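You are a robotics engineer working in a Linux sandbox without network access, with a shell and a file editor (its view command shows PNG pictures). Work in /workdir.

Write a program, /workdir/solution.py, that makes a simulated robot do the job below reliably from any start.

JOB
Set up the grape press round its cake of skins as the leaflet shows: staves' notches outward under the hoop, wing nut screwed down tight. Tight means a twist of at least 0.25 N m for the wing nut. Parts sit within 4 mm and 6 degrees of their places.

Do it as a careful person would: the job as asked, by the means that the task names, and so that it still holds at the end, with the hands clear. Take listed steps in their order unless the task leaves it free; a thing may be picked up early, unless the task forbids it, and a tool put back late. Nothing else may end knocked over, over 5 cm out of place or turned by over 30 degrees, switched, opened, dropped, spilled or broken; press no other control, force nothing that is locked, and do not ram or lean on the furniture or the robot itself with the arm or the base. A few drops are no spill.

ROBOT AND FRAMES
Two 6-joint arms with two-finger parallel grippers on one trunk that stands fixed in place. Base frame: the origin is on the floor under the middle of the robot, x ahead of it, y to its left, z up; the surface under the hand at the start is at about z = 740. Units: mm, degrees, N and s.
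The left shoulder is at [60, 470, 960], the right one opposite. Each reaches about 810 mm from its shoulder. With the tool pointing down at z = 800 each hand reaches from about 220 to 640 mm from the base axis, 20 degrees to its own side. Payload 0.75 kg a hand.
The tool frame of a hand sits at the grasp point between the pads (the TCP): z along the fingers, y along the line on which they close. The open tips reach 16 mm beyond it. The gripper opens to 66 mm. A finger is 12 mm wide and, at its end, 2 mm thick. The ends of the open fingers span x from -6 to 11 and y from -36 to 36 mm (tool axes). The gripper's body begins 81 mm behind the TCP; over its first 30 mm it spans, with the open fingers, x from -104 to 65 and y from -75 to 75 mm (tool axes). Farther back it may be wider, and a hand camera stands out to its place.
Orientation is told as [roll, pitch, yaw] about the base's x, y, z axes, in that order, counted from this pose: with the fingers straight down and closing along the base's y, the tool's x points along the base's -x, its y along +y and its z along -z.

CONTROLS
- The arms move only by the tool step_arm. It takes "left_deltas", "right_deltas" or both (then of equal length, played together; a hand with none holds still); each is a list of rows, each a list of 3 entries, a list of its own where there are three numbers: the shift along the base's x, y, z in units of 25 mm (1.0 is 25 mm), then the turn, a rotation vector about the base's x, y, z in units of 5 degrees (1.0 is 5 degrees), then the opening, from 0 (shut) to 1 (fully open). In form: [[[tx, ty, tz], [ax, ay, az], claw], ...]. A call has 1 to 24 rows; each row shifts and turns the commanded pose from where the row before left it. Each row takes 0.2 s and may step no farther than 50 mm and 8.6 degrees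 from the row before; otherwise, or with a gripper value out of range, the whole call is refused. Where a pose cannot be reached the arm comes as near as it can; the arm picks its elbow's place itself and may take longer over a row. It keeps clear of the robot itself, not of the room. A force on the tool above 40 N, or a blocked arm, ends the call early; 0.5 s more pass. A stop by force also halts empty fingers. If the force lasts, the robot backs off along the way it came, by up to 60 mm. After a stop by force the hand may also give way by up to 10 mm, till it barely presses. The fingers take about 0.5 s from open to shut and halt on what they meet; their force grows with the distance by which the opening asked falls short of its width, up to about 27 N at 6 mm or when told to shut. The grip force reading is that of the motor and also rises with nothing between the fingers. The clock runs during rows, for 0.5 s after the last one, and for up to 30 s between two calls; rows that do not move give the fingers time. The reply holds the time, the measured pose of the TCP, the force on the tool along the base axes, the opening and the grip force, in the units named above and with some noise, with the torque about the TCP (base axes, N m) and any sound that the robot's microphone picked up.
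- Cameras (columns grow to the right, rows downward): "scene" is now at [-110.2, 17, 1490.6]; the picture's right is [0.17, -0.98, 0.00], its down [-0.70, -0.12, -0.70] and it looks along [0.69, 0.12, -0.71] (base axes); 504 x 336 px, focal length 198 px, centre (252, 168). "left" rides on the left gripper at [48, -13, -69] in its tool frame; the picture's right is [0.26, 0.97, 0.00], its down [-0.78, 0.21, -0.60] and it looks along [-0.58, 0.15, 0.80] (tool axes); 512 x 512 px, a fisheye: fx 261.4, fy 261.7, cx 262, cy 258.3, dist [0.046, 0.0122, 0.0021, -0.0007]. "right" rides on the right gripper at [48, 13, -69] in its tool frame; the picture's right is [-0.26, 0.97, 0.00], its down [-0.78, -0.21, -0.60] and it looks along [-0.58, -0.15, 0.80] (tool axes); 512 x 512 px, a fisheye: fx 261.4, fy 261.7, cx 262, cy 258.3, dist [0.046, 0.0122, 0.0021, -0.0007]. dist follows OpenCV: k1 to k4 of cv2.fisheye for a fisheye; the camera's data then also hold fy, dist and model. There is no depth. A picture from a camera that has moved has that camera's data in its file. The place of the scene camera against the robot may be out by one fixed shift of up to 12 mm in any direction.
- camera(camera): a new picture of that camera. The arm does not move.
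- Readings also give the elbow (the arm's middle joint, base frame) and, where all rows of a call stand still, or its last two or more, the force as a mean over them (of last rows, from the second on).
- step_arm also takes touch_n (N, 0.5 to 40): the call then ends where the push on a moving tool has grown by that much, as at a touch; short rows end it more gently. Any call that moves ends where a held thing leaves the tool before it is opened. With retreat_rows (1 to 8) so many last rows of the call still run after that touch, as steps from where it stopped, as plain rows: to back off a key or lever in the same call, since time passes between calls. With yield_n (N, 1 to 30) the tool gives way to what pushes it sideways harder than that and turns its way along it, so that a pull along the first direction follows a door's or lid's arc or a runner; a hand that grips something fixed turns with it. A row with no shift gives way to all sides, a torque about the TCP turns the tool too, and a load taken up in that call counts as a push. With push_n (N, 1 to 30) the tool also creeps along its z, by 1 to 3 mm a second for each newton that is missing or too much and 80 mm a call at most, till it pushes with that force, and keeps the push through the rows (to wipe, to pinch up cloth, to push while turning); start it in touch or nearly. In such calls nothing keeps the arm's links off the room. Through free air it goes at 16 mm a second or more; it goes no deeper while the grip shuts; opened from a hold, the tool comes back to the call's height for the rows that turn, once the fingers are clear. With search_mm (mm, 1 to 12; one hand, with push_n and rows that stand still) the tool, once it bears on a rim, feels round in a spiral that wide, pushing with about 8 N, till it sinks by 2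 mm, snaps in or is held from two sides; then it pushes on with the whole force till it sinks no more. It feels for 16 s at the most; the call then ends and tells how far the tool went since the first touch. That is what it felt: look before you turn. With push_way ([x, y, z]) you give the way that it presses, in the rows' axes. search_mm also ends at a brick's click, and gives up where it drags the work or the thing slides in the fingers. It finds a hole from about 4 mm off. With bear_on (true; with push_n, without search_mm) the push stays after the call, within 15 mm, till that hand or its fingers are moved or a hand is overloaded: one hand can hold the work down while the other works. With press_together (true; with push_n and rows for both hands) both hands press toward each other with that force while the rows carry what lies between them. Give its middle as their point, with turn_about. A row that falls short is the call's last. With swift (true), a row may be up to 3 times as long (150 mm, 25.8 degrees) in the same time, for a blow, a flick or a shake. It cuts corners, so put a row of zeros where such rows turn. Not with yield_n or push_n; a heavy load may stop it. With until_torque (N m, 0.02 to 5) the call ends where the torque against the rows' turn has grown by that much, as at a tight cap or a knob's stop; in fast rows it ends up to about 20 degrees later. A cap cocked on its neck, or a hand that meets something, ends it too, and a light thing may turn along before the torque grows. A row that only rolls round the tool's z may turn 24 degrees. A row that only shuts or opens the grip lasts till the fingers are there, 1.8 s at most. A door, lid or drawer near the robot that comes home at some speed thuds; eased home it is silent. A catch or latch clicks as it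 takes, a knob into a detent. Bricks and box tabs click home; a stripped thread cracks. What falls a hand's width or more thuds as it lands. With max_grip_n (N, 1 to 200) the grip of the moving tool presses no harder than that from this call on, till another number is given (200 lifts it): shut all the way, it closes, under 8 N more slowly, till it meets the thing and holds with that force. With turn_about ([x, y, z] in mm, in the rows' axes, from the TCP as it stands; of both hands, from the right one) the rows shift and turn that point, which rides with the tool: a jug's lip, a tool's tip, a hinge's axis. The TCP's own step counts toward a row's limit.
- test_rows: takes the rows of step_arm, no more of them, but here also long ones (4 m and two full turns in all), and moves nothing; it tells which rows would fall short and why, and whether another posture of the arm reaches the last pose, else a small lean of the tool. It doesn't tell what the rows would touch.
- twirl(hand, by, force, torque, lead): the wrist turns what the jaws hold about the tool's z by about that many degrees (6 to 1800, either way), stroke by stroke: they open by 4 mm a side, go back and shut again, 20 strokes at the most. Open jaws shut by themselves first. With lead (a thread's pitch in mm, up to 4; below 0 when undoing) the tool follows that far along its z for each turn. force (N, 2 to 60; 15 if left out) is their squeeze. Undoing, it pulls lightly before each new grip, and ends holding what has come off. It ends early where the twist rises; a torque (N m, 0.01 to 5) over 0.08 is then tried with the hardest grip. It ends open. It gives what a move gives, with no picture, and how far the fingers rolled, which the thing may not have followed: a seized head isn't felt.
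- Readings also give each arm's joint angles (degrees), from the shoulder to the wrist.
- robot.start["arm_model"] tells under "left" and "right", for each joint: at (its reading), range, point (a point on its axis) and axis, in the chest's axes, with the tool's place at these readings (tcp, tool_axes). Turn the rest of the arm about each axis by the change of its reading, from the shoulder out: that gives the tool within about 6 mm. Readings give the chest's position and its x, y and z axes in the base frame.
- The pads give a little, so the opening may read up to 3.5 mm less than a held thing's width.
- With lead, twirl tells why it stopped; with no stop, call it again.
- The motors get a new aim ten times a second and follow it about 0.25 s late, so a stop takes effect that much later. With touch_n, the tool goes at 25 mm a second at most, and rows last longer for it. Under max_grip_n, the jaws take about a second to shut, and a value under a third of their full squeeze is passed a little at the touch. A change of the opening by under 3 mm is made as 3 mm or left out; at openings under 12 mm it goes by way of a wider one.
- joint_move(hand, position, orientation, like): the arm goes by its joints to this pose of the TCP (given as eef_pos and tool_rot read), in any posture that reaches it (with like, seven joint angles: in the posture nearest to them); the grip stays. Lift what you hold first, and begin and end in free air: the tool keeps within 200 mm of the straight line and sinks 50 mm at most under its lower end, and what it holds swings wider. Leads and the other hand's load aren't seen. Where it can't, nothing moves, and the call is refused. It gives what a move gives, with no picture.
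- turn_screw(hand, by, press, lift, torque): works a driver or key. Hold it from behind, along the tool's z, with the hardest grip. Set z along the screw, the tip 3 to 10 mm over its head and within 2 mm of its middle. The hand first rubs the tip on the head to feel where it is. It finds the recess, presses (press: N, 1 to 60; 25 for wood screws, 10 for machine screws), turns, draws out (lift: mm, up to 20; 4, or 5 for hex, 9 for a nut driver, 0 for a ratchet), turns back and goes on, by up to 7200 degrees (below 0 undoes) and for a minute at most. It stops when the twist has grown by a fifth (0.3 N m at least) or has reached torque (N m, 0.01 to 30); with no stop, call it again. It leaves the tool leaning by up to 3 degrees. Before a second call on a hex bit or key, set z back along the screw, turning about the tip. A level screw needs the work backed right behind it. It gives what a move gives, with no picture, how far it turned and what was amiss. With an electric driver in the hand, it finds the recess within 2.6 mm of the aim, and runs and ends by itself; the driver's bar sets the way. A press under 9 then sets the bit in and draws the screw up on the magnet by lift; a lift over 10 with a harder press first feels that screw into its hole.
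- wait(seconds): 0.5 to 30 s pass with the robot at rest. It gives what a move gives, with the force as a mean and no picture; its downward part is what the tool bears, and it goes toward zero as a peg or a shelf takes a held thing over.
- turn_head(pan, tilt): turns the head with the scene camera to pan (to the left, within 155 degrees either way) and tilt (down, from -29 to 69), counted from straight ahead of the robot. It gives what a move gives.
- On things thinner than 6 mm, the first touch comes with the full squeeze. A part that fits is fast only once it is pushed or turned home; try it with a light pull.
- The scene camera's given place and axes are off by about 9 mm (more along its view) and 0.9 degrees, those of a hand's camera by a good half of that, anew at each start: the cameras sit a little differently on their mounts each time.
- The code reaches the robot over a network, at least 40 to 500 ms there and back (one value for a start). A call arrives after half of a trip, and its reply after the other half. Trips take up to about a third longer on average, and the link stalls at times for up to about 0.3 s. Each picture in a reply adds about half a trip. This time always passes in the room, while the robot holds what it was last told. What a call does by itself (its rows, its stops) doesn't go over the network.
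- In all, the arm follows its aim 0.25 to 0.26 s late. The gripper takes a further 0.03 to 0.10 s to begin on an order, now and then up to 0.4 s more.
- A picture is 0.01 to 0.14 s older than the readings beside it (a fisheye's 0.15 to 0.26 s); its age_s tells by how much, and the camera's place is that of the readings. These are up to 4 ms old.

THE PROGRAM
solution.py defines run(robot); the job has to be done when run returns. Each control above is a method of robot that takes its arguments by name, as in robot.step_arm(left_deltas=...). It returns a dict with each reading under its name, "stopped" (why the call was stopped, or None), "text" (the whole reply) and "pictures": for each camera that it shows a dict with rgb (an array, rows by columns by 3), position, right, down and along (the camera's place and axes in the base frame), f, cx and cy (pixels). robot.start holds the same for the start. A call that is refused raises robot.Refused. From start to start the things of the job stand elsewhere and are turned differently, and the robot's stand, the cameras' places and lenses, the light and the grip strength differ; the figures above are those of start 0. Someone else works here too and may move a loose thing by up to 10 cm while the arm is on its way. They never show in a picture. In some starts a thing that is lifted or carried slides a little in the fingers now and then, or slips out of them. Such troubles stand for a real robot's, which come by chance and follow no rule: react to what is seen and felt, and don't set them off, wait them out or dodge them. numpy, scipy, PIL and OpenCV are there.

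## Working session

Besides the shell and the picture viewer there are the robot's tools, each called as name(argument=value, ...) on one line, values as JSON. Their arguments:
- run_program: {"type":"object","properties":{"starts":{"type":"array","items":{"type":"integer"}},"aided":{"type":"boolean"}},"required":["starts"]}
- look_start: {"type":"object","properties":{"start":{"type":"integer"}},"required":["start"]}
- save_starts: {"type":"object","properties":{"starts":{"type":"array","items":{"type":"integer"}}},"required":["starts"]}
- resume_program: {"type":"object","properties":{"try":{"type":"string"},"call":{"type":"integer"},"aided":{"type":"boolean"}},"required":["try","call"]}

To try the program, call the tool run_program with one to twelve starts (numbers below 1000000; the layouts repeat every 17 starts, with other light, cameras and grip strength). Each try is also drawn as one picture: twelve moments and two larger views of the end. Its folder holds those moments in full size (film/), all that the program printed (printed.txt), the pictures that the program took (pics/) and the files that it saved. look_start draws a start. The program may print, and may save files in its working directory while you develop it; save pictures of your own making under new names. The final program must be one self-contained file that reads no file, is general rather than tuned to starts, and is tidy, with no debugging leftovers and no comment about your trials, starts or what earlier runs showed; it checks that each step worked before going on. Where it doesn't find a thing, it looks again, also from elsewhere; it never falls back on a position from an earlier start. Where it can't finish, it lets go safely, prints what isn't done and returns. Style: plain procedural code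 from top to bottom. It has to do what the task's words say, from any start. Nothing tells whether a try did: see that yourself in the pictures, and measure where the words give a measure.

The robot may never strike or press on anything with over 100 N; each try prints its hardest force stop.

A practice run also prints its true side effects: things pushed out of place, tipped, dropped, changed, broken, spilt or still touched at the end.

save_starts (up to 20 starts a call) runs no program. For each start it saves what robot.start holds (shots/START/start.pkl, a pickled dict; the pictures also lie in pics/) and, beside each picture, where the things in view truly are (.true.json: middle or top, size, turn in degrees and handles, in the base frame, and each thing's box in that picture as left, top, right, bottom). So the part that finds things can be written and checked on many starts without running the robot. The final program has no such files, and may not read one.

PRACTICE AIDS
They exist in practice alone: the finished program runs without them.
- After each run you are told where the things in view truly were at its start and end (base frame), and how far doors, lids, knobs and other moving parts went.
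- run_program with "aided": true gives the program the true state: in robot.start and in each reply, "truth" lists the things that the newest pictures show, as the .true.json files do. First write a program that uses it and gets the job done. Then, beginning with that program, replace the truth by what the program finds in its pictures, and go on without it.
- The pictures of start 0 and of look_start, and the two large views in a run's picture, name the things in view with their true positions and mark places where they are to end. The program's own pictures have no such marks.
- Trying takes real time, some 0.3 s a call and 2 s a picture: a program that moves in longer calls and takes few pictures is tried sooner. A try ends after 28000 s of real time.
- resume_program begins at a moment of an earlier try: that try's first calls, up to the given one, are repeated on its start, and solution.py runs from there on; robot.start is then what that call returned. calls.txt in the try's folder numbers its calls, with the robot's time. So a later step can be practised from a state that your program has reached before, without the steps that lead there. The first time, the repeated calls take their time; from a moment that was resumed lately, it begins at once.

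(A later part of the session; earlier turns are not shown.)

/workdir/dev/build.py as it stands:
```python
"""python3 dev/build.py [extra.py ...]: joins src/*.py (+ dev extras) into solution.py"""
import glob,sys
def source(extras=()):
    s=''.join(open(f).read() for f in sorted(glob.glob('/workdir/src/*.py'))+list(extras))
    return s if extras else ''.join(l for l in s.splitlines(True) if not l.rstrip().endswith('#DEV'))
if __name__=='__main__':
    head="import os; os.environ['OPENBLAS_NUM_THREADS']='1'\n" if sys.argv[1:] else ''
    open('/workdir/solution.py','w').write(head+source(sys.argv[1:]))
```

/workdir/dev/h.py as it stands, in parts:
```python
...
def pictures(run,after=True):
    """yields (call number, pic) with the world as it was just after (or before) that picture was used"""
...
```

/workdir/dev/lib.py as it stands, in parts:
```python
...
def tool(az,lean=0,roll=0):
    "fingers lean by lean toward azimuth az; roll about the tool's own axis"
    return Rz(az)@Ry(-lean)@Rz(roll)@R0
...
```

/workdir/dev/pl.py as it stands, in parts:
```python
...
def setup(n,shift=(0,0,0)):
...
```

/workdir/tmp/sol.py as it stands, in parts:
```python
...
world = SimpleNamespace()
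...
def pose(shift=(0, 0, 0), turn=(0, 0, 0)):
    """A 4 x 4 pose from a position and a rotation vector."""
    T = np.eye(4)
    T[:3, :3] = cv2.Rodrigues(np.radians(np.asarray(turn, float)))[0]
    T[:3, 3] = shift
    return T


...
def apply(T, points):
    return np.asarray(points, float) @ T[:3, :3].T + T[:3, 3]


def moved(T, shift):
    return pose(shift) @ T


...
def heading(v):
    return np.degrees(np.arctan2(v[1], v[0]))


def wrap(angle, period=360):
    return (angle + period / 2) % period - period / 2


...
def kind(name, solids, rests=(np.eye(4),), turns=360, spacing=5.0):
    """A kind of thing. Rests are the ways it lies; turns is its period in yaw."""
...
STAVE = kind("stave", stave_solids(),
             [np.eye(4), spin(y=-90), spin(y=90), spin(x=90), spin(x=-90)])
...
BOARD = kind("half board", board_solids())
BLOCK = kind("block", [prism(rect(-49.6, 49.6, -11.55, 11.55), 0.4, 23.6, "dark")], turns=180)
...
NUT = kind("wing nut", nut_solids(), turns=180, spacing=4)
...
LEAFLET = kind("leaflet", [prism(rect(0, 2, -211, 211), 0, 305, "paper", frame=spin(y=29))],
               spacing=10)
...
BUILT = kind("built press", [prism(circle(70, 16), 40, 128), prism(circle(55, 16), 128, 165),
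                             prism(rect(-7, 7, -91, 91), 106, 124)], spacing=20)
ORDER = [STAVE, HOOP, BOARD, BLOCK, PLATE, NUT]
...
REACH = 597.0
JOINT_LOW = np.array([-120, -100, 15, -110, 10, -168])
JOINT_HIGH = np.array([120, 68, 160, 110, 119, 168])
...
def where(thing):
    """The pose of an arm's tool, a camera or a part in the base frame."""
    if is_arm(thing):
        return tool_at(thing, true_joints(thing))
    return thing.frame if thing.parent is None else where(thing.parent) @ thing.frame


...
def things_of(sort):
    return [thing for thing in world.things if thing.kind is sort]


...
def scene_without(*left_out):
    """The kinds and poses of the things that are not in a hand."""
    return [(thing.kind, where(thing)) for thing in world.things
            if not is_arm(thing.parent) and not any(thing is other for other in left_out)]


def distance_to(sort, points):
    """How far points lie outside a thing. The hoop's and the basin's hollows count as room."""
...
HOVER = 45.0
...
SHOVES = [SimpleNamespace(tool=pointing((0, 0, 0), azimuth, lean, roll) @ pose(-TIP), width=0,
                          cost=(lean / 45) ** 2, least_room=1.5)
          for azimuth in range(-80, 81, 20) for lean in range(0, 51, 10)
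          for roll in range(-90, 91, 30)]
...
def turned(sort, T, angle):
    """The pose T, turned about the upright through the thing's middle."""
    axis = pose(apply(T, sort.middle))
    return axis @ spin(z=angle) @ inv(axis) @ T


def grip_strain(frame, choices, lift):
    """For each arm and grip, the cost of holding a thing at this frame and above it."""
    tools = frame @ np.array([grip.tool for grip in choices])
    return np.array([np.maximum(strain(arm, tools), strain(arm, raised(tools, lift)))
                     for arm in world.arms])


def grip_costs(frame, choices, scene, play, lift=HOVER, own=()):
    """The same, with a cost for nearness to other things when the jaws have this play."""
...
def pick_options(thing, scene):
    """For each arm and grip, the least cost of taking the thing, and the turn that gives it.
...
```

```bash
cd /workdir/dev; cat ../src/e_motion.py; python3 - <<'EOF'
from h import *
for n,get in pictures('037:72'):
    if n==825: pic=get()
nut=things_of(NUT)[0];T=where(nut);print(T[:3,3],heading(T[:3,0]),where(things_of(LEAFLET)[0])[:3,3],heading(where(things_of(LEAFLET)[0])[:3,0]))
for ang in (0,15,-15,30,-30):
    F=turned(NUT,T,ang)
    s=grip_strain(F,NUT.grips,HOVER)
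    print(ang,'strain ok',np.isfinite(s).sum(1),[ (p,np.isfinite(grip_costs(F,NUT.grips,scene_without(nut),p,own=[(NUT,T)])).sum()) for p in (22,12,8)],[(g.width,np.degrees(np.arccos(-g.tool[2,2])).round()) for g,x in zip(NUT.grips,s[0]) if x<np.inf][:12])
EOF
```

```text
# ------------------------------------------------------------------ moving

OPEN = 66.0
FRICTION = np.array([0.13, 1.0, 0.4, 0.15, 0.18, 0.15])
SAG = np.array([0, 1.5, 0, 0, 0, 0])
LAG_RANGE = np.array([[-0.6, -1.0, -0.8, -0.8, -0.8, -0.8], [0.6, 1.2, 1.4, 0.8, 0.8, 0.8]])
JITTER = np.array([0.1, 0.15, 0.22, 0.35, 0.25, 0.4])


def read_pose(reply, side):
    roll, pitch, yaw = reply[side + "_tool_rot"]
    return pose(reply[side + "_eef_pos"], (0, 0, yaw)) @ spin(y=pitch) @ spin(x=roll) @ spin(y=180)


def take_readings(reply):
    for arm in world.arms:
        arm.read = joints_for(arm, read_pose(reply, arm.side))
        arm.width = reply[arm.side + "_grip_width"]


def load_on(arm, q):
    """A factor for each joint's sag and friction: the shoulder's grows as the arm reaches out."""
    out = norm(wrist_of(arm, tool_at(arm, q))[:2])
    return np.array([1, max(out / 500 - 0.12, 0.15), 1, 1, 1, 1])


def trailing(arm, q):
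    """How far the joints come to rest from their command, given the way they last moved."""
    return arm.lag + load_on(arm, q) * (SAG - arm.friction * arm.way)


def new_arm(side, start):
    """An arm at its start. Its lag is the part of the joints' trailing that has to be learned."""
    sign = -1 if side == "left" else 1
    tool, shot = read_pose(start, side), start["pictures"][side]
    lens = np.eye(4)
    lens[:3] = np.transpose([shot["right"], shot["down"], shot["along"], shot["position"]])
    arm = SimpleNamespace(
        side=side, shoulder=np.array([60, -470 * sign, 960.0]),
        signs=np.array([sign, 1, 1, sign, 1, sign]), offsets=np.zeros(6), play=np.zeros(6),
        at=new_unknowns(OFFSET_SPREAD), play_at=new_unknowns(PLAY_SPREAD), way=np.zeros(6),
        command=pointing(tool[:3, 3] + 7 * UP, 0), opening=OPEN, white=None, held=None,
        adrift=False, knows_press=False)
    arm.read = arm.read_at_picture = joints_for(arm, tool)
    arm.lag = arm.read - joints_for(arm, arm.command) - load_on(arm, arm.read) * SAG
    arm.friction = FRICTION
    arm.lag_cov = np.array([np.diag([1, (friction / 8) ** 2]) for friction in FRICTION])
    arm.camera = new_thing(None, nudge(gap(inv(tool) @ lens)), arm, MOUNT_SPREAD)
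    return arm


def row_to(arm, command):
    shift = command[:3, 3] - arm.command[:3, 3]
    turn = gap(command @ inv(arm.command))[3:]
    count = int(max(norm(shift) / 48, norm(turn) / 8.4)) + 1
    arm.command = command
    return [[(shift / count / 25).tolist(), (turn / count / 5).tolist(), arm.opening / OPEN]] * count


def send(arm, rows, **options):
    """Plays rows on one arm and tells why they were stopped, if they were."""
    for first in range(0, len(rows), 24):
        reply = world.robot.step_arm(**{arm.side + "_deltas": rows[first:first + 24]}, **options)
        take_readings(reply)
        world.reply = reply
        if reply["stopped"] or arm.side + " hand out of reach" in reply["text"]:
            arm.way, arm.adrift = np.zeros(6), True
            arm.command = tool_at(arm, arm.read - trailing(arm, arm.read))
            return reply["stopped"] or "out of reach"
    return None


def learn_lag(arm, command, shift):
    """Improves each joint's lag and friction from how far it trails its command.

    After a stop, or where no lag can explain it, the command was not what it was taken for.
    """
    surprise, load = arm.read - command - trailing(arm, arm.read), load_on(arm, arm.read)
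    telling = (shift * arm.way > 0.15) | (surprise * arm.way < 0)
    telling |= np.abs(surprise) > 2 * arm.friction * load
    if arm.adrift or np.abs(surprise).max() > 1.8:
        arm.command = tool_at(arm, command + surprise * (telling | (norm(shift) > 3)))
        arm.adrift = norm(shift) <= 3
        return
    slope = np.c_[np.ones(6), -arm.way * load]
    spread = np.einsum("jab,jb->ja", arm.lag_cov, slope)
    gain = telling[:, None] * spread / ((slope * spread).sum(1) + JITTER ** 2)[:, None]
    lag, arm.friction = arm.lag + gain[:, 0] * surprise, arm.friction + gain[:, 1] * surprise
    arm.lag = np.clip(lag, *LAG_RANGE)
    arm.command = tool_at(arm, command + lag - arm.lag)
    arm.lag_cov = arm.lag_cov - gain[:, :, None] * spread[:, None]


def note_load(arm):
    """A load taken up or let go changes how far the arm sags."""
    arm.lag_cov[:, 0, 0] += np.square([0, 0.25, 0.25, 0, 0.15, 0])


def follow(arm, path, free=True, **options):
    """Leads the arm through true joint angles, allowing for its joints' sag and friction."""
    before = last = arm.read
    command, rows = joints_for(arm, arm.command), []
    for q in path:
        aim = q - arm.offsets - arm.play
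        moving = np.abs(aim - last) > 0.06
        arm.way = np.where(moving, np.sign(aim - last), arm.way)
        command = np.where(moving, aim - trailing(arm, aim), command)
        last = np.where(moving, aim, last)
        rows += row_to(arm, tool_at(arm, command))
    stopped = send(arm, rows + row_to(arm, arm.command), **options)
    shift = arm.read - before
    arm.lag_cov[:, 0, 0] += (0.012 * norm(shift)) ** 2 + (JITTER / 4) ** 2
    if free and not stopped:
        learn_lag(arm, command, shift)
    return stopped


def straight(arm, A, B, pace):
    """Joint angles along the straight way from A to B, a pace apart."""
    far = max(norm(B[:3, 3] - A[:3, 3]) / pace, norm(gap(inv(A) @ B)[3:]) / min(7, pace / 3))
    return [joints_for(arm, between(A, B, share)) for share in np.linspace(0, 1, int(far) + 2)[1:]]


def glide(arm, goal, pace=12, **options):
    return follow(arm, straight(arm, where(arm), goal, pace), **options)


def settle(arm, goal, slack=1.0, point=(0, 0, 0), weights=(1, 1, 1)):
    """Goes to a pose near by, and corrects until the point of the tool is within the slack."""
    for _ in range(5):
        here = where(arm)
        off = norm((apply(goal, point) - apply(here, point)) * weights)
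        if off < slack and norm(gap(inv(here) @ goal)[3:]) < max(0.7, slack / 2):
            return True
        if glide(arm, goal):
            return False
    return False


def set_opening(arm, opening, **options):
    arm.opening = float(np.clip(opening, 0, OPEN))
    return send(arm, row_to(arm, arm.command) * 3, **options)Traceback (most recent call last):
  File "<stdin>", line 4, in <module>
IndexError: list index out of range
```

```bash
cd /workdir/dev; python3 - <<'EOF'
from h import *
for n,get in pictures('037:72'):
    if n==822: pic=get()
print([t.kind.name for t in world.things if t.parent is None])
nut=things_of(NUT)[0];T=where(nut);print(T[:3,3],heading(T[:3,0]),where(things_of(LEAFLET)[0])[:3,3],heading(where(things_of(LEAFLET)[0])[:3,0]))
for ang in (0,15,-15,30,-30):
    F=turned(NUT,T,ang)
    s=grip_strain(F,NUT.grips,HOVER)
    print(ang,'strain ok',np.isfinite(s).sum(1),[ (p,np.isfinite(grip_costs(F,NUT.grips,scene_without(nut),p,own=[(NUT,T)])).sum()) for p in (22,12,8)],[(g.width,np.degrees(np.arccos(-g.tool[2,2])).round()) for g,x in zip(NUT.grips,s[0]) if x<np.inf][:12])
s=grip_strain(pose(T[:3,3]),SHOVES,HOVER);print(np.isfinite(s).sum(1),s.min())
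print(REACH,JOINT_LOW,JOINT_HIGH)
EOF
```

```text
['press base', 'leaflet', 'rack', 'jug', 'wing nut']
[684.  200.2 740.1] 77.3563999140898 [733.6 -64.7 742.7] 9.803530697827178
0 strain ok [0 0] [(22, np.int64(0)), (12, np.int64(0)), (8, np.int64(0))] []
15 strain ok [0 0] [(22, np.int64(0)), (12, np.int64(0)), (8, np.int64(0))] []
-15 strain ok [0 0] [(22, np.int64(0)), (12, np.int64(0)), (8, np.int64(0))] []
30 strain ok [8 0] [(22, np.int64(6)), (12, np.int64(0)), (8, np.int64(0))] [(32.2, np.float64(50.0)), (32.2, np.float64(45.0)), (32.2, np.float64(40.0)), (32.2, np.float64(35.0)), (32.2, np.float64(35.0)), (32.2, np.float64(40.0)), (32.2, np.float64(45.0)), (32.2, np.float64(50.0))]
-30 strain ok [0 0] [(22, np.int64(0)), (12, np.int64(0)), (8, np.int64(0))] []
[45  0] 1.3006049918593843
597.0 [-120 -100   15 -110   10 -168] [120  68 160 110 119 168]
```

```bash
cd /workdir/dev; cat pl.py; cat ../src/a_poses.py | sed -n 1,75p; sed -n 1,60p ../src/c_filter.py; (for s in 68 71 73 75 76 77 78 80 82 84; do python3 ev.py 037:$s; done) | awk '/^037/ || ($NF ~ /^[lr][0-9]+$/ && $0 !~ /nut \[.*9[34][0-9]\]>/)' | python3 -c "
import sys,re,math
for l in sys.stdin:
    m=re.search(r'\[(.*?)\]>\[(.*?)\]',l)
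    if not m: print(l.strip());continue
    a,b=[eval('['+x+']') for x in m.groups()]
    if math.dist(a[:2],b[:2])>12: print(l.rstrip())
"
```

```text
from h import *
L0=load('012_start17')[0][2]
def setup(n,shift=(0,0,0)):
    truth,edge,B,found=pickle.load(open(f'tmp/lay{n}.pkl','rb'));begin(SimpleNamespace(start=L0));world.table_edge=edge
    for t in truth:
        k=NAMES.get(t['name'])
        if k is BASE: world.base.frame=pose((*t['centre'][:2],TABLE),(0,0,wrap(t['yaw'],90)));continue
        if k is None or k is RACK: continue
        R=spin(z=t['yaw'])@(spin(y=-90) if t['centre'][2]<750 and k is STAVE else np.eye(4))
        T=pose(t['centre'])@R@pose(-k.middle);T[2,3]=round(T[2,3]) if k is STAVE else TABLE
        world.things.append(new_thing(k,T))
    for name,T in found:
        if name in ('leaflet','rack','jug'): world.things.append(new_thing(KINDS[name],T))
    world.base.frame=moved(world.base.frame,shift)
def desc(g): return f"{g.width:.0f}/{np.degrees(np.arccos(-g.tool[2,2])):.0f}"
def fill(sort,seats):
    world.bad_spots=[]
    out=''
    for _ in range(5):
        p=plan_move(sort,seats)
        if p is None:
            a=seat_costs(sort,seats,sort.grips).min()
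            return out+('NOSEAT' if a==np.inf else 'NOPICK')
        out+=f"{p.arm.side[0]}{desc(p.grip)}"+(f"t{p.turn}" if p.turn and sort is not PLATE else '')
        if p.spot is None:
            c=seat_costs(sort,seats,[p.grip])[:,p.side,0];p.thing.frame,p.thing.parent=seats[c.argmin()],world.base
            return out+f"={p.cost:.0f}"
        p.thing.frame=p.spot;out+='>'
    return out+'LOOP'
if __name__=='__main__':
  for n in map(int,sys.argv[1:]):
    setup(n);t0=time.time()
    o=[f"{k}:"+fill(STAVE,[STAVE_SEATS[k]]) for k in (0,1,7,2,6,3,5,4)]
    o+=['|',fill(HOOP,all_turns(HOOP_SEAT,180))]+['|']+[fill(BOARD,[s]) for s in BOARD_SEATS]+['|']+[fill(BLOCK,all_turns(s,180)) for s in BLOCK_SEATS]+['|',fill(PLATE,all_turns(PLATE_SEAT,20)),fill(NUT,all_turns(NUT_SEAT,20))]
    print(n,where(world.base)[:2,3],' '.join(o),f"{time.time()-t0:.0f}s",flush=True)
"""Sets up the grape press: staves, hoop, boards, blocks, plate and wing nut.

The hand cameras find the parts by fitting their shapes to the pictures. One
Kalman filter keeps the parts' places together with the errors of the arms'
joints and of the cameras' mounts. Units are mm, degrees and N.
"""
import itertools
from types import SimpleNamespace

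import cv2
import numpy as np
from numpy.linalg import inv, norm, solve
from scipy.spatial.transform import Rotation

TABLE = 740.0
TABLE_AREA = (170, 950, -720, 720)
UP = np.array([0.0, 0.0, 1.0])
world = SimpleNamespace()


# ------------------------------------------------------------------ poses

def pose(shift=(0, 0, 0), turn=(0, 0, 0)):
    """A 4 x 4 pose from a position and a rotation vector."""
    T = np.eye(4)
    T[:3, :3] = cv2.Rodrigues(np.radians(np.asarray(turn, float)))[0]
    T[:3, 3] = shift
    return T


def spin(x=0.0, y=0.0, z=0.0):
    return pose(turn=(x, y, z))


def nudge(twist):
    return pose(twist[:3], twist[3:])


def gap(T):
    """The position and rotation vector of a pose: the inverse of nudge."""
    w = np.array([T[2, 1] - T[1, 2], T[0, 2] - T[2, 0], T[1, 0] - T[0, 1]]) / 2
    if norm(w) < 1e-3 and np.trace(T[:3, :3]) > 0:
        return np.r_[T[:3, 3], np.degrees(w)]
    return np.r_[T[:3, 3], np.degrees(cv2.Rodrigues(T[:3, :3])[0].ravel())]


def apply(T, points):
    return np.asarray(points, float) @ T[:3, :3].T + T[:3, 3]


def moved(T, shift):
    return pose(shift) @ T


def raised(T, height):
    return moved(T, height * UP)


def heading(v):
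    return np.degrees(np.arctan2(v[1], v[0]))


def wrap(angle, period=360):
    return (angle + period / 2) % period - period / 2


def between(A, B, share):
    """The pose that lies this share of the straight way from A to B."""
    return A @ nudge(share * gap(inv(A) @ B))


def pointing(place, azimuth, lean=0.0, roll=0.0):
    """A tool pose whose fingers lean from straight down toward the azimuth."""
    return pose(place, (0, 0, azimuth)) @ spin(y=-lean) @ spin(z=roll) @ spin(y=180)


# ------------------------------------------------------------------ arm geometry

UPPER_ARM, FOREARM, HAND = np.array([59.6, 0, 300]), 300.0, 199.7
REACH = 597.0
JOINT_LOW = np.array([-120, -100, 15, -110, 10, -168])
JOINT_HIGH = np.array([120, 68, 160, 110, 119, 168])


def joint_frames(arm, q):
    """The frames of the six joints and of the tool at these joint angles."""
    steps = [((0, 0, 0), 2), ((0, 0, 0), 1), (UPPER_ARM, 1), ((0, 0, FOREARM), 2),
             ((0, 0, 0), 1), ((0, 0, 0), 2)]
    frames = [pose(arm.shoulder)]
    for (shift, axis), angle in zip(steps, q * arm.signs):
        frames.append(frames[-1] @ pose(shift, angle * np.eye(3)[axis]))
    return frames[1:] + [frames[-1] @ pose((0, 0, HAND))]


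def tool_at(arm, q):
    return joint_frames(arm, q)[-1]


def wrist_of(arm, T):
    return T[..., :3, 3] - HAND * T[..., :3, 2] - arm.shoulder


def joints_for(arm, T):
    """The joint angles, elbow up, for one tool pose or an array of them."""
    x, y, z = np.moveaxis(wrist_of(arm, T), -1, 0)
    upper, crook = norm(UPPER_ARM), np.arctan2(UPPER_ARM[0], UPPER_ARM[2])
    cosine = (x * x + y * y + z * z - upper ** 2 - FOREARM ** 2) / (2 * upper * FOREARM)
    bend = np.arccos(np.clip(cosine, -1, 1))
    swivel = np.arctan2(y, x)
    lift = np.arctan2(np.hypot(x, y), z) - crook - np.arctan2(
        FOREARM * np.sin(bend), upper + FOREARM * np.cos(bend))
    c, s = np.cos(swivel), np.sin(swivel)
    C, S = np.cos(lift + bend + crook), np.sin(lift + bend + crook)
    forearm = np.stack([np.stack(row, -1) for row in (
        (c * C, s * C, -S), (-s, c, 0 * c), (c * S, s * S, C))], -2)
    M = forearm @ T[..., :3, :3]
    return arm.signs * np.degrees(np.stack([
        swivel, lift, bend + crook, np.arctan2(M[..., 1, 2], M[..., 0, 2]),
        np.arccos(np.clip(M[..., 2, 2], -1, 1)), np.arctan2(M[..., 2, 1], -M[..., 2, 0])], -1))


def reachable(arm, T, reach=REACH):
    q = joints_for(arm, T) - arm.offsets
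    within = ((q > JOINT_LOW) & (q < JOINT_HIGH)).all(-1)
    return within & (norm(wrist_of(arm, T), axis=-1) < reach)


# ------------------------------------------------------------------ what is where

OFFSET_SPREAD = np.array([2.0, 2.0, 3.0, 3.5, 3.5, 3.0])
PLAY_SPREAD = np.array([0.15, 0.25, 0.3, 0.4, 0.4, 0.4])
MOUNT_SPREAD = np.array([3.5, 3.5, 5.0, 0.35, 0.35, 0.35])


037:68
037:71
037:73
  641:block [579, -427, 799]>[533, -452, 752] t180 r119
037:75
  211:holder [432, 188, 749]>[416, 194, 749] t0 r224
037:76
037:77
  47:base [535, 10, 840]>[519, -5, 840] t0 r105
037:78
  300:stave [434, 82, 835]>[389, 55, 787] t91 l111
037:80
  323:stave [582, 337, 793]>[577, 322, 791] t13 l45
  324:stave [577, 322, 791]>[530, 308, 746] t90 l128
  366:stave [403, 239, 809]>[413, 189, 764] t90 l90
  692:plate [380, -441, 750]>[349, -517, 750] t0 r107
037:82
037:84
  569:plate [293, -300, 750]>[345, -271, 750] t0 r86
```

```bash
cd /workdir/dev; ls ../tmp/lay*.pkl | wc -l; cat > mv.py <<'EOF'
"""mv.py: how often a thing that was moved by 5-10 cm has no grip"""
import os;os.chdir('/workdir')
from pl import *
import collections
def cases(sorts=None):
  rng=np.random.default_rng(1)
  for n in range(17,34):
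    setup(n);all_=list(world.things)
    for thing in [t for t in all_ if t.kind.grips]:
        k=thing.kind;T0=thing.frame.copy();done=0
        world.things=[t for t in all_ if not t.kind.grips or ORDER.index(t.kind)>=ORDER.index(k)]
        scene=scene_without(thing)+([(BUILT,where(world.base))] if ORDER.index(k)>1 else [])
        for _ in range(30):
            a=rng.uniform(0,6.28);d=rng.uniform(50,100);T=moved(T0,(d*np.cos(a),d*np.sin(a),0))
            if T[0,3]<world.table_edge+k.radius: continue
            pts=apply(T,k.cloud[::3])
            if min(distance_to(s,apply(inv(F),pts)).min() for s,F in scene)<12 or norm((T-where(world.base))[:2,3])<105+k.radius/2: continue
            if apply(inv(where(things_of(LEAFLET)[0])),pts)[:,0].max()>-12 and abs(apply(inv(where(things_of(LEAFLET)[0])),pts)[:,1]).min()<220: continue
            thing.frame=T;done+=1
            if not sorts or k in sorts: yield n,thing,scene
            if done>=(1 if k is STAVE else 4 if k in (BOARD,BLOCK) else 8): break
        thing.frame=T0
def describe(n,thing):
    T=where(thing);arm=min(world.arms,key=lambda a:norm(a.shoulder-T[:3,3]));w=T[:3,3]-arm.shoulder
    return f"{n}:{T[:2,3].round()} r{norm(w[:2]):.0f} rel{wrap(heading(T[:3,0])-heading(w),180):.0f}"
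if __name__=='__main__':
    tot=collections.Counter();bad=collections.defaultdict(list)
    for n,thing,scene in cases():
        k=thing.kind;tot[k.name]+=1
        if pick_options(thing,scene)[0].min()==np.inf: bad[k.name].append(describe(n,thing)+('' if np.isfinite(pick_options(thing,[])[0]).any() else ' REACH'))
    for k in tot: print(k,len(bad[k]),'/',tot[k],bad[k][:24])
EOF
time python3 mv.py
```

```text
17Traceback (most recent call last):
  File "/workdir/dev/mv.py", line 28, in <module>
    for n,thing,scene in cases():
                         ~~~~~^^
  File "/workdir/dev/mv.py", line 8, in cases
    setup(n);all_=list(world.things)
    ~~~~~^^^
  File "/workdir/dev/pl.py", line 4, in setup
    truth,edge,B,found=pickle.load(open(f'tmp/lay{n}.pkl','rb'));begin(SimpleNamespace(start=L0));world.table_edge=edge
                                   ~~~~^^^^^^^^^^^^^^^^^^^^^^^^
FileNotFoundError: [Errno 2] No such file or directory: 'tmp/lay17.pkl'

real	0m0.583s
user	0m0.534s
sys	0m0.040s
```

```bash
cd /workdir/dev; ls ../tmp/lay*.pkl | tr '\n' ' '; sed -i 's/for n in range(17,34):/for n in range(17):/' mv.py; time python3 mv.py
```

```text
../tmp/lay0.pkl ../tmp/lay1.pkl ../tmp/lay10.pkl ../tmp/lay11.pkl ../tmp/lay12.pkl ../tmp/lay13.pkl ../tmp/lay14.pkl ../tmp/lay15.pkl ../tmp/lay16.pkl ../tmp/lay2.pkl ../tmp/lay3.pkl ../tmp/lay4.pkl ../tmp/lay5.pkl ../tmp/lay6.pkl ../tmp/lay7.pkl ../tmp/lay8.pkl ../tmp/lay9.pkl stave 1 / 135 ['12:[672.  -6.] r768 rel-17 REACH']
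hoop 0 / 106 []
half board 4 / 134 ['7:[ 757. -387.] r702 rel-11 REACH', '7:[ 756. -375.] r703 rel-12 REACH', '9:[ 643. -117.] r682 rel55', '9:[ 630. -126.] r666 rel55']
block 5 / 136 ['6:[ 753. -476.] r693 rel-76 REACH', '6:[ 800. -485.] r740 rel-76 REACH', '6:[ 803. -542.] r746 rel-71 REACH', '6:[ 799. -573.] r746 rel-69 REACH', '12:[ 704. -543.] r648 rel-87 REACH']
pressure plate 0 / 136 []
wing nut 7 / 136 ['4:[717. 193.] r713 rel-84 REACH', '6:[656. -18.] r748 rel28', '6:[633. -38.] r717 rel28', '13:[596. -32.] r692 rel34', '13:[601. -43.] r689 rel35', '13:[596.  -7.] r708 rel32', '13:[600.  -5.] r713 rel32']
real	4m11.130s
user	4m10.265s
sys	0m0.804s
```

```bash
cd /workdir/dev; cat ed.py; grep -n "turned(\|\.turn\b\|turns\[\|, turns\|shove(\|SHOVES" ../src/*.py *.py | grep -v "^e[0-9]" | cut -c1-170; sed -n 60,165p ../src/c_filter.py
```

```text
def sub(f,a,b):
    f='/workdir/src/'+[x for x in __import__('os').listdir('/workdir/src') if x.startswith(f)][0]
    s=open(f).read(); assert s.count(a)==1,(f,s.count(a),a); open(f,'w').write(s.replace(a,b))
def redo(f,name,new):
    """replaces the function of this name"""
    import re
    f='/workdir/src/'+[x for x in __import__('os').listdir('/workdir/src') if x.startswith(f)][0]
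    s=open(f).read(); m=re.search(r'^def '+name+r'\(.*?(?=\n\n\n|\n\Z)',s,re.S|re.M); assert m,name
    open(f,'w').write(s[:m.start()]+new.strip('\n')+s[m.end():] if new else s[:m.start()].rstrip('\n')+s[m.end():])
../src/b_shapes.py:75:def kind(name, solids, rests=(np.eye(4),), turns=360, spacing=5.0):
../src/b_shapes.py:81:        name=name, solids=solids, stuff=solids[0].stuff, rests=rests, turns=turns, cloud=cloud,
../src/b_shapes.py:147:BASE = kind("press base", base_solids(), turns=45, spacing=6)
../src/b_shapes.py:151:HOOP = kind("hoop", hoop_solids(), turns=180)
../src/b_shapes.py:153:BLOCK = kind("block", [prism(rect(-49.6, 49.6, -11.55, 11.55), 0.4, 23.6, "dark")], turns=180)
../src/b_shapes.py:155:PLATE = kind("pressure plate", plate_solids(), turns=15)
../src/b_shapes.py:156:NUT = kind("wing nut", nut_solids(), turns=180, spacing=4)
../src/b_shapes.py:163:JUG = kind("jug", [prism(circle(47), 0, 183, "blue")], turns=15, spacing=10)
../src/d_vision.py:456:    def score(middles, turns):
../src/d_vision.py:462:    best = np.argsort(-score(middles, turns))[:30]
../src/d_vision.py:468:        turns = Rotation.from_rotvec(np.radians(3 * steps[:, 3:])) * turns[parents]
../src/d_vision.py:469:        scores = score(middles, turns)
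../src/d_vision.py:473:        T = pose(middles[index], np.degrees(turns[index].as_rotvec())) @ pose(-sort.middle)
../src/g_plan.py:34:SHOVES = [SimpleNamespace(tool=pointing((0, 0, 0), azimuth, lean, roll) @ pose(-TIP), width=0,
../src/g_plan.py:45:def turned(sort, T, angle):
../src/g_plan.py:86:        turns[180] = 0
../src/g_plan.py:89:    costs = np.array([extra + grip_costs(turned(sort, T, angle), sort.grips, scene,
../src/g_plan.py:167:def as_plan(thing, turns, side, grip, cost, spot=None):
../src/g_plan.py:169:                           turn=turns[side, grip], cost=cost, spot=spot)
../src/g_plan.py:177:        before, turns = pick_options(thing, scene_without(thing))
../src/g_plan.py:179:        options.append((thing, before, turns))
../src/g_plan.py:180:        plans.append(as_plan(thing, turns, *cheapest(before + after), (before + after).min()))
../src/g_plan.py:182:        for thing, before, turns in sorted(options, key=lambda option: option[1].min())[:2]:
../src/g_plan.py:185:                plans.append(as_plan(thing, turns, stop.side, stop.grip, stop.cost + 5, stop.spot))
../src/g_plan.py:201:    before, turns = pick_options(part, scene_without(part))
../src/g_plan.py:203:    return stop and as_plan(part, turns, stop.side, stop.grip, stop.cost, stop.spot)
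../src/i_handle.py:43:        return raised(turned(thing.kind, where(thing), plan.turn) @ grip.tool, height)
../src/i_handle.py:45:    opening = grip.width + 22 + abs(plan.turn) * (thing.kind not in (PLATE, HOOP)) / 2
../src/i_handle.py:238:def shove(thing, site, way, far):
../src/i_handle.py:242:    costs = (grip_costs(start, SHOVES, scene_without(), 0) + [push.cost for push in SHOVES]
../src/i_handle.py:243:             + grip_costs(moved(start, (far + 6) * ahead), SHOVES, scene_without(thing), 0))
../src/i_handle.py:248:        return pose(apply(where(thing), site) + height * UP) @ SHOVES[index].tool
../src/j_fit.py:237:        shove(block, 57 * end + 16 * UP, -end, 0.85 * abs(off))
../src/j_fit.py:257:            say(sort.name,*((plan.arm.side,plan.grip.width,'lean',np.degrees(np.arccos(-plan.grip.tool[2,2])).round(),'turn',plan.turn,'cost',round(pl
../src/k_nut.py:63:    nut.frame = nut.frame @ best_variant(pic, nut, turns, doubt)[1]
../src/z_run.py:38:        shove(world.base, 86 * left / norm(left) + 31 * UP, left / norm(left), norm(left))
pl.py:24:        out+=f"{p.arm.side[0]}{desc(p.grip)}"+(f"t{p.turn}" if p.turn and sort is not PLATE else '')
t1.py:4:    p=plan_move(NUT,all_turns(NUT_SEAT,20));say(p.arm.side,p.turn,p.spot,p.cost)
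t3.py:4:        seat=STAVE_SEATS[k];p=plan_move(STAVE,[seat]);arm=p.arm;say(k,arm.side,p.turn,p.spot,p.cost,p.grip.width)

def new_unknowns(spread):
    """Adds six unknowns to the filter and gives their place in it."""
    n = len(world.cov)
    world.cov = np.pad(world.cov, (0, 6))
    world.cov[n:, n:] = np.diag(np.square(spread))
    return slice(n, n + 6)


def new_thing(sort, frame, parent=None, spread=np.zeros(6)):
    return SimpleNamespace(at=new_unknowns(spread), kind=sort, frame=frame, parent=parent,
                           misses=0, sightings=0, visits=0, facing=0, failures=0, elusive=False)


def is_arm(thing):
    return hasattr(thing, "shoulder")


def true_joints(arm):
    return arm.read + arm.offsets + arm.play


def where(thing):
    """The pose of an arm's tool, a camera or a part in the base frame."""
    if is_arm(thing):
        return tool_at(thing, true_joints(thing))
    return thing.frame if thing.parent is None else where(thing.parent) @ thing.frame


def middle_of(thing):
    return apply(where(thing), thing.kind.middle)


def adjoint(T):
    """Carries a small shift and turn from the frame T to the outer frame."""
    A = np.zeros((6, 6))
    A[:3, :3] = A[3:, 3:] = T[:3, :3]
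    A[:3, 3:] = np.radians(np.cross(T[:3, 3], T[:3, :3].T).T)
    return A


def sway(thing):
    """How each unknown of the filter moves the thing, in the base frame."""
    G = np.zeros((6, len(world.cov)))
    if is_arm(thing):
        frames = joint_frames(thing, true_joints(thing))
        axes = [adjoint(F)[:, 3 + axis] for F, axis in zip(frames, (2, 1, 1, 2, 1, 2))]
        G[:, thing.at] = G[:, thing.play_at] = np.transpose(axes) * thing.signs
        return G
    G[:, thing.at] = adjoint(where(thing))
    return G if thing.parent is None else G + sway(thing.parent)


def sway_in_view(thing, camera):
    return adjoint(inv(where(thing))) @ (sway(thing) - sway(camera))


def upright_spread(sort, T, spread):
    """A covariance in the thing's frame from spreads along the base's axes."""
    A = adjoint(inv(T) @ pose(apply(T, sort.middle)))
    return A @ np.diag(np.square(spread)) @ A.T


def doubt_of(thing, spread):
    return upright_spread(thing.kind, where(thing), spread)


def loosen(thing, spread):
    world.cov[thing.at, thing.at] += doubt_of(thing, spread)


def put(thing, T, parent, spread):
    """Forgets where the thing was: it is now at about T and goes with the parent."""
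    thing.parent, thing.misses, thing.elusive = parent, 0, False
    thing.frame = T if parent is None else inv(where(parent)) @ T
    world.cov[thing.at] = world.cov[:, thing.at] = 0
    loosen(thing, spread)


def absorb(thing, camera, fit, finest=0.14):
    """Updates the filter with the fit of a thing to a picture, trusting it no finer than given."""
    damping = inv(np.eye(6) + finest ** 2 * fit.weight)
    weight, pull = damping @ fit.weight, damping @ fit.pull
    G = sway_in_view(thing, camera)
    PG = world.cov @ G.T
    gain = PG @ inv(np.eye(6) + weight @ G @ PG)
    change = gain @ (weight @ gap(inv(where(thing)) @ where(camera) @ fit.view) + pull)
    world.cov -= gain @ weight @ PG.T
    world.cov = (world.cov + world.cov.T) / 2
    for arm in world.arms:
        arm.offsets = arm.offsets + change[arm.at]
        arm.play = arm.play + change[arm.play_at]
    for each in world.things + [arm.camera for arm in world.arms]:
        each.frame = each.frame @ nudge(change[each.at])


def fade_play(arm):
    """The part of the joints' errors that goes with the posture fades as the arm moves."""
    keep = 0.97 * np.exp(-norm(arm.read - arm.read_at_picture) / 50)
    arm.read_at_picture = arm.read
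    arm.play = keep * arm.play
    world.cov[arm.play_at] *= keep
    world.cov[:, arm.play_at] *= keep
    world.cov[arm.play_at, arm.play_at] += (1 - keep ** 2) * np.diag(PLAY_SPREAD ** 2)
```

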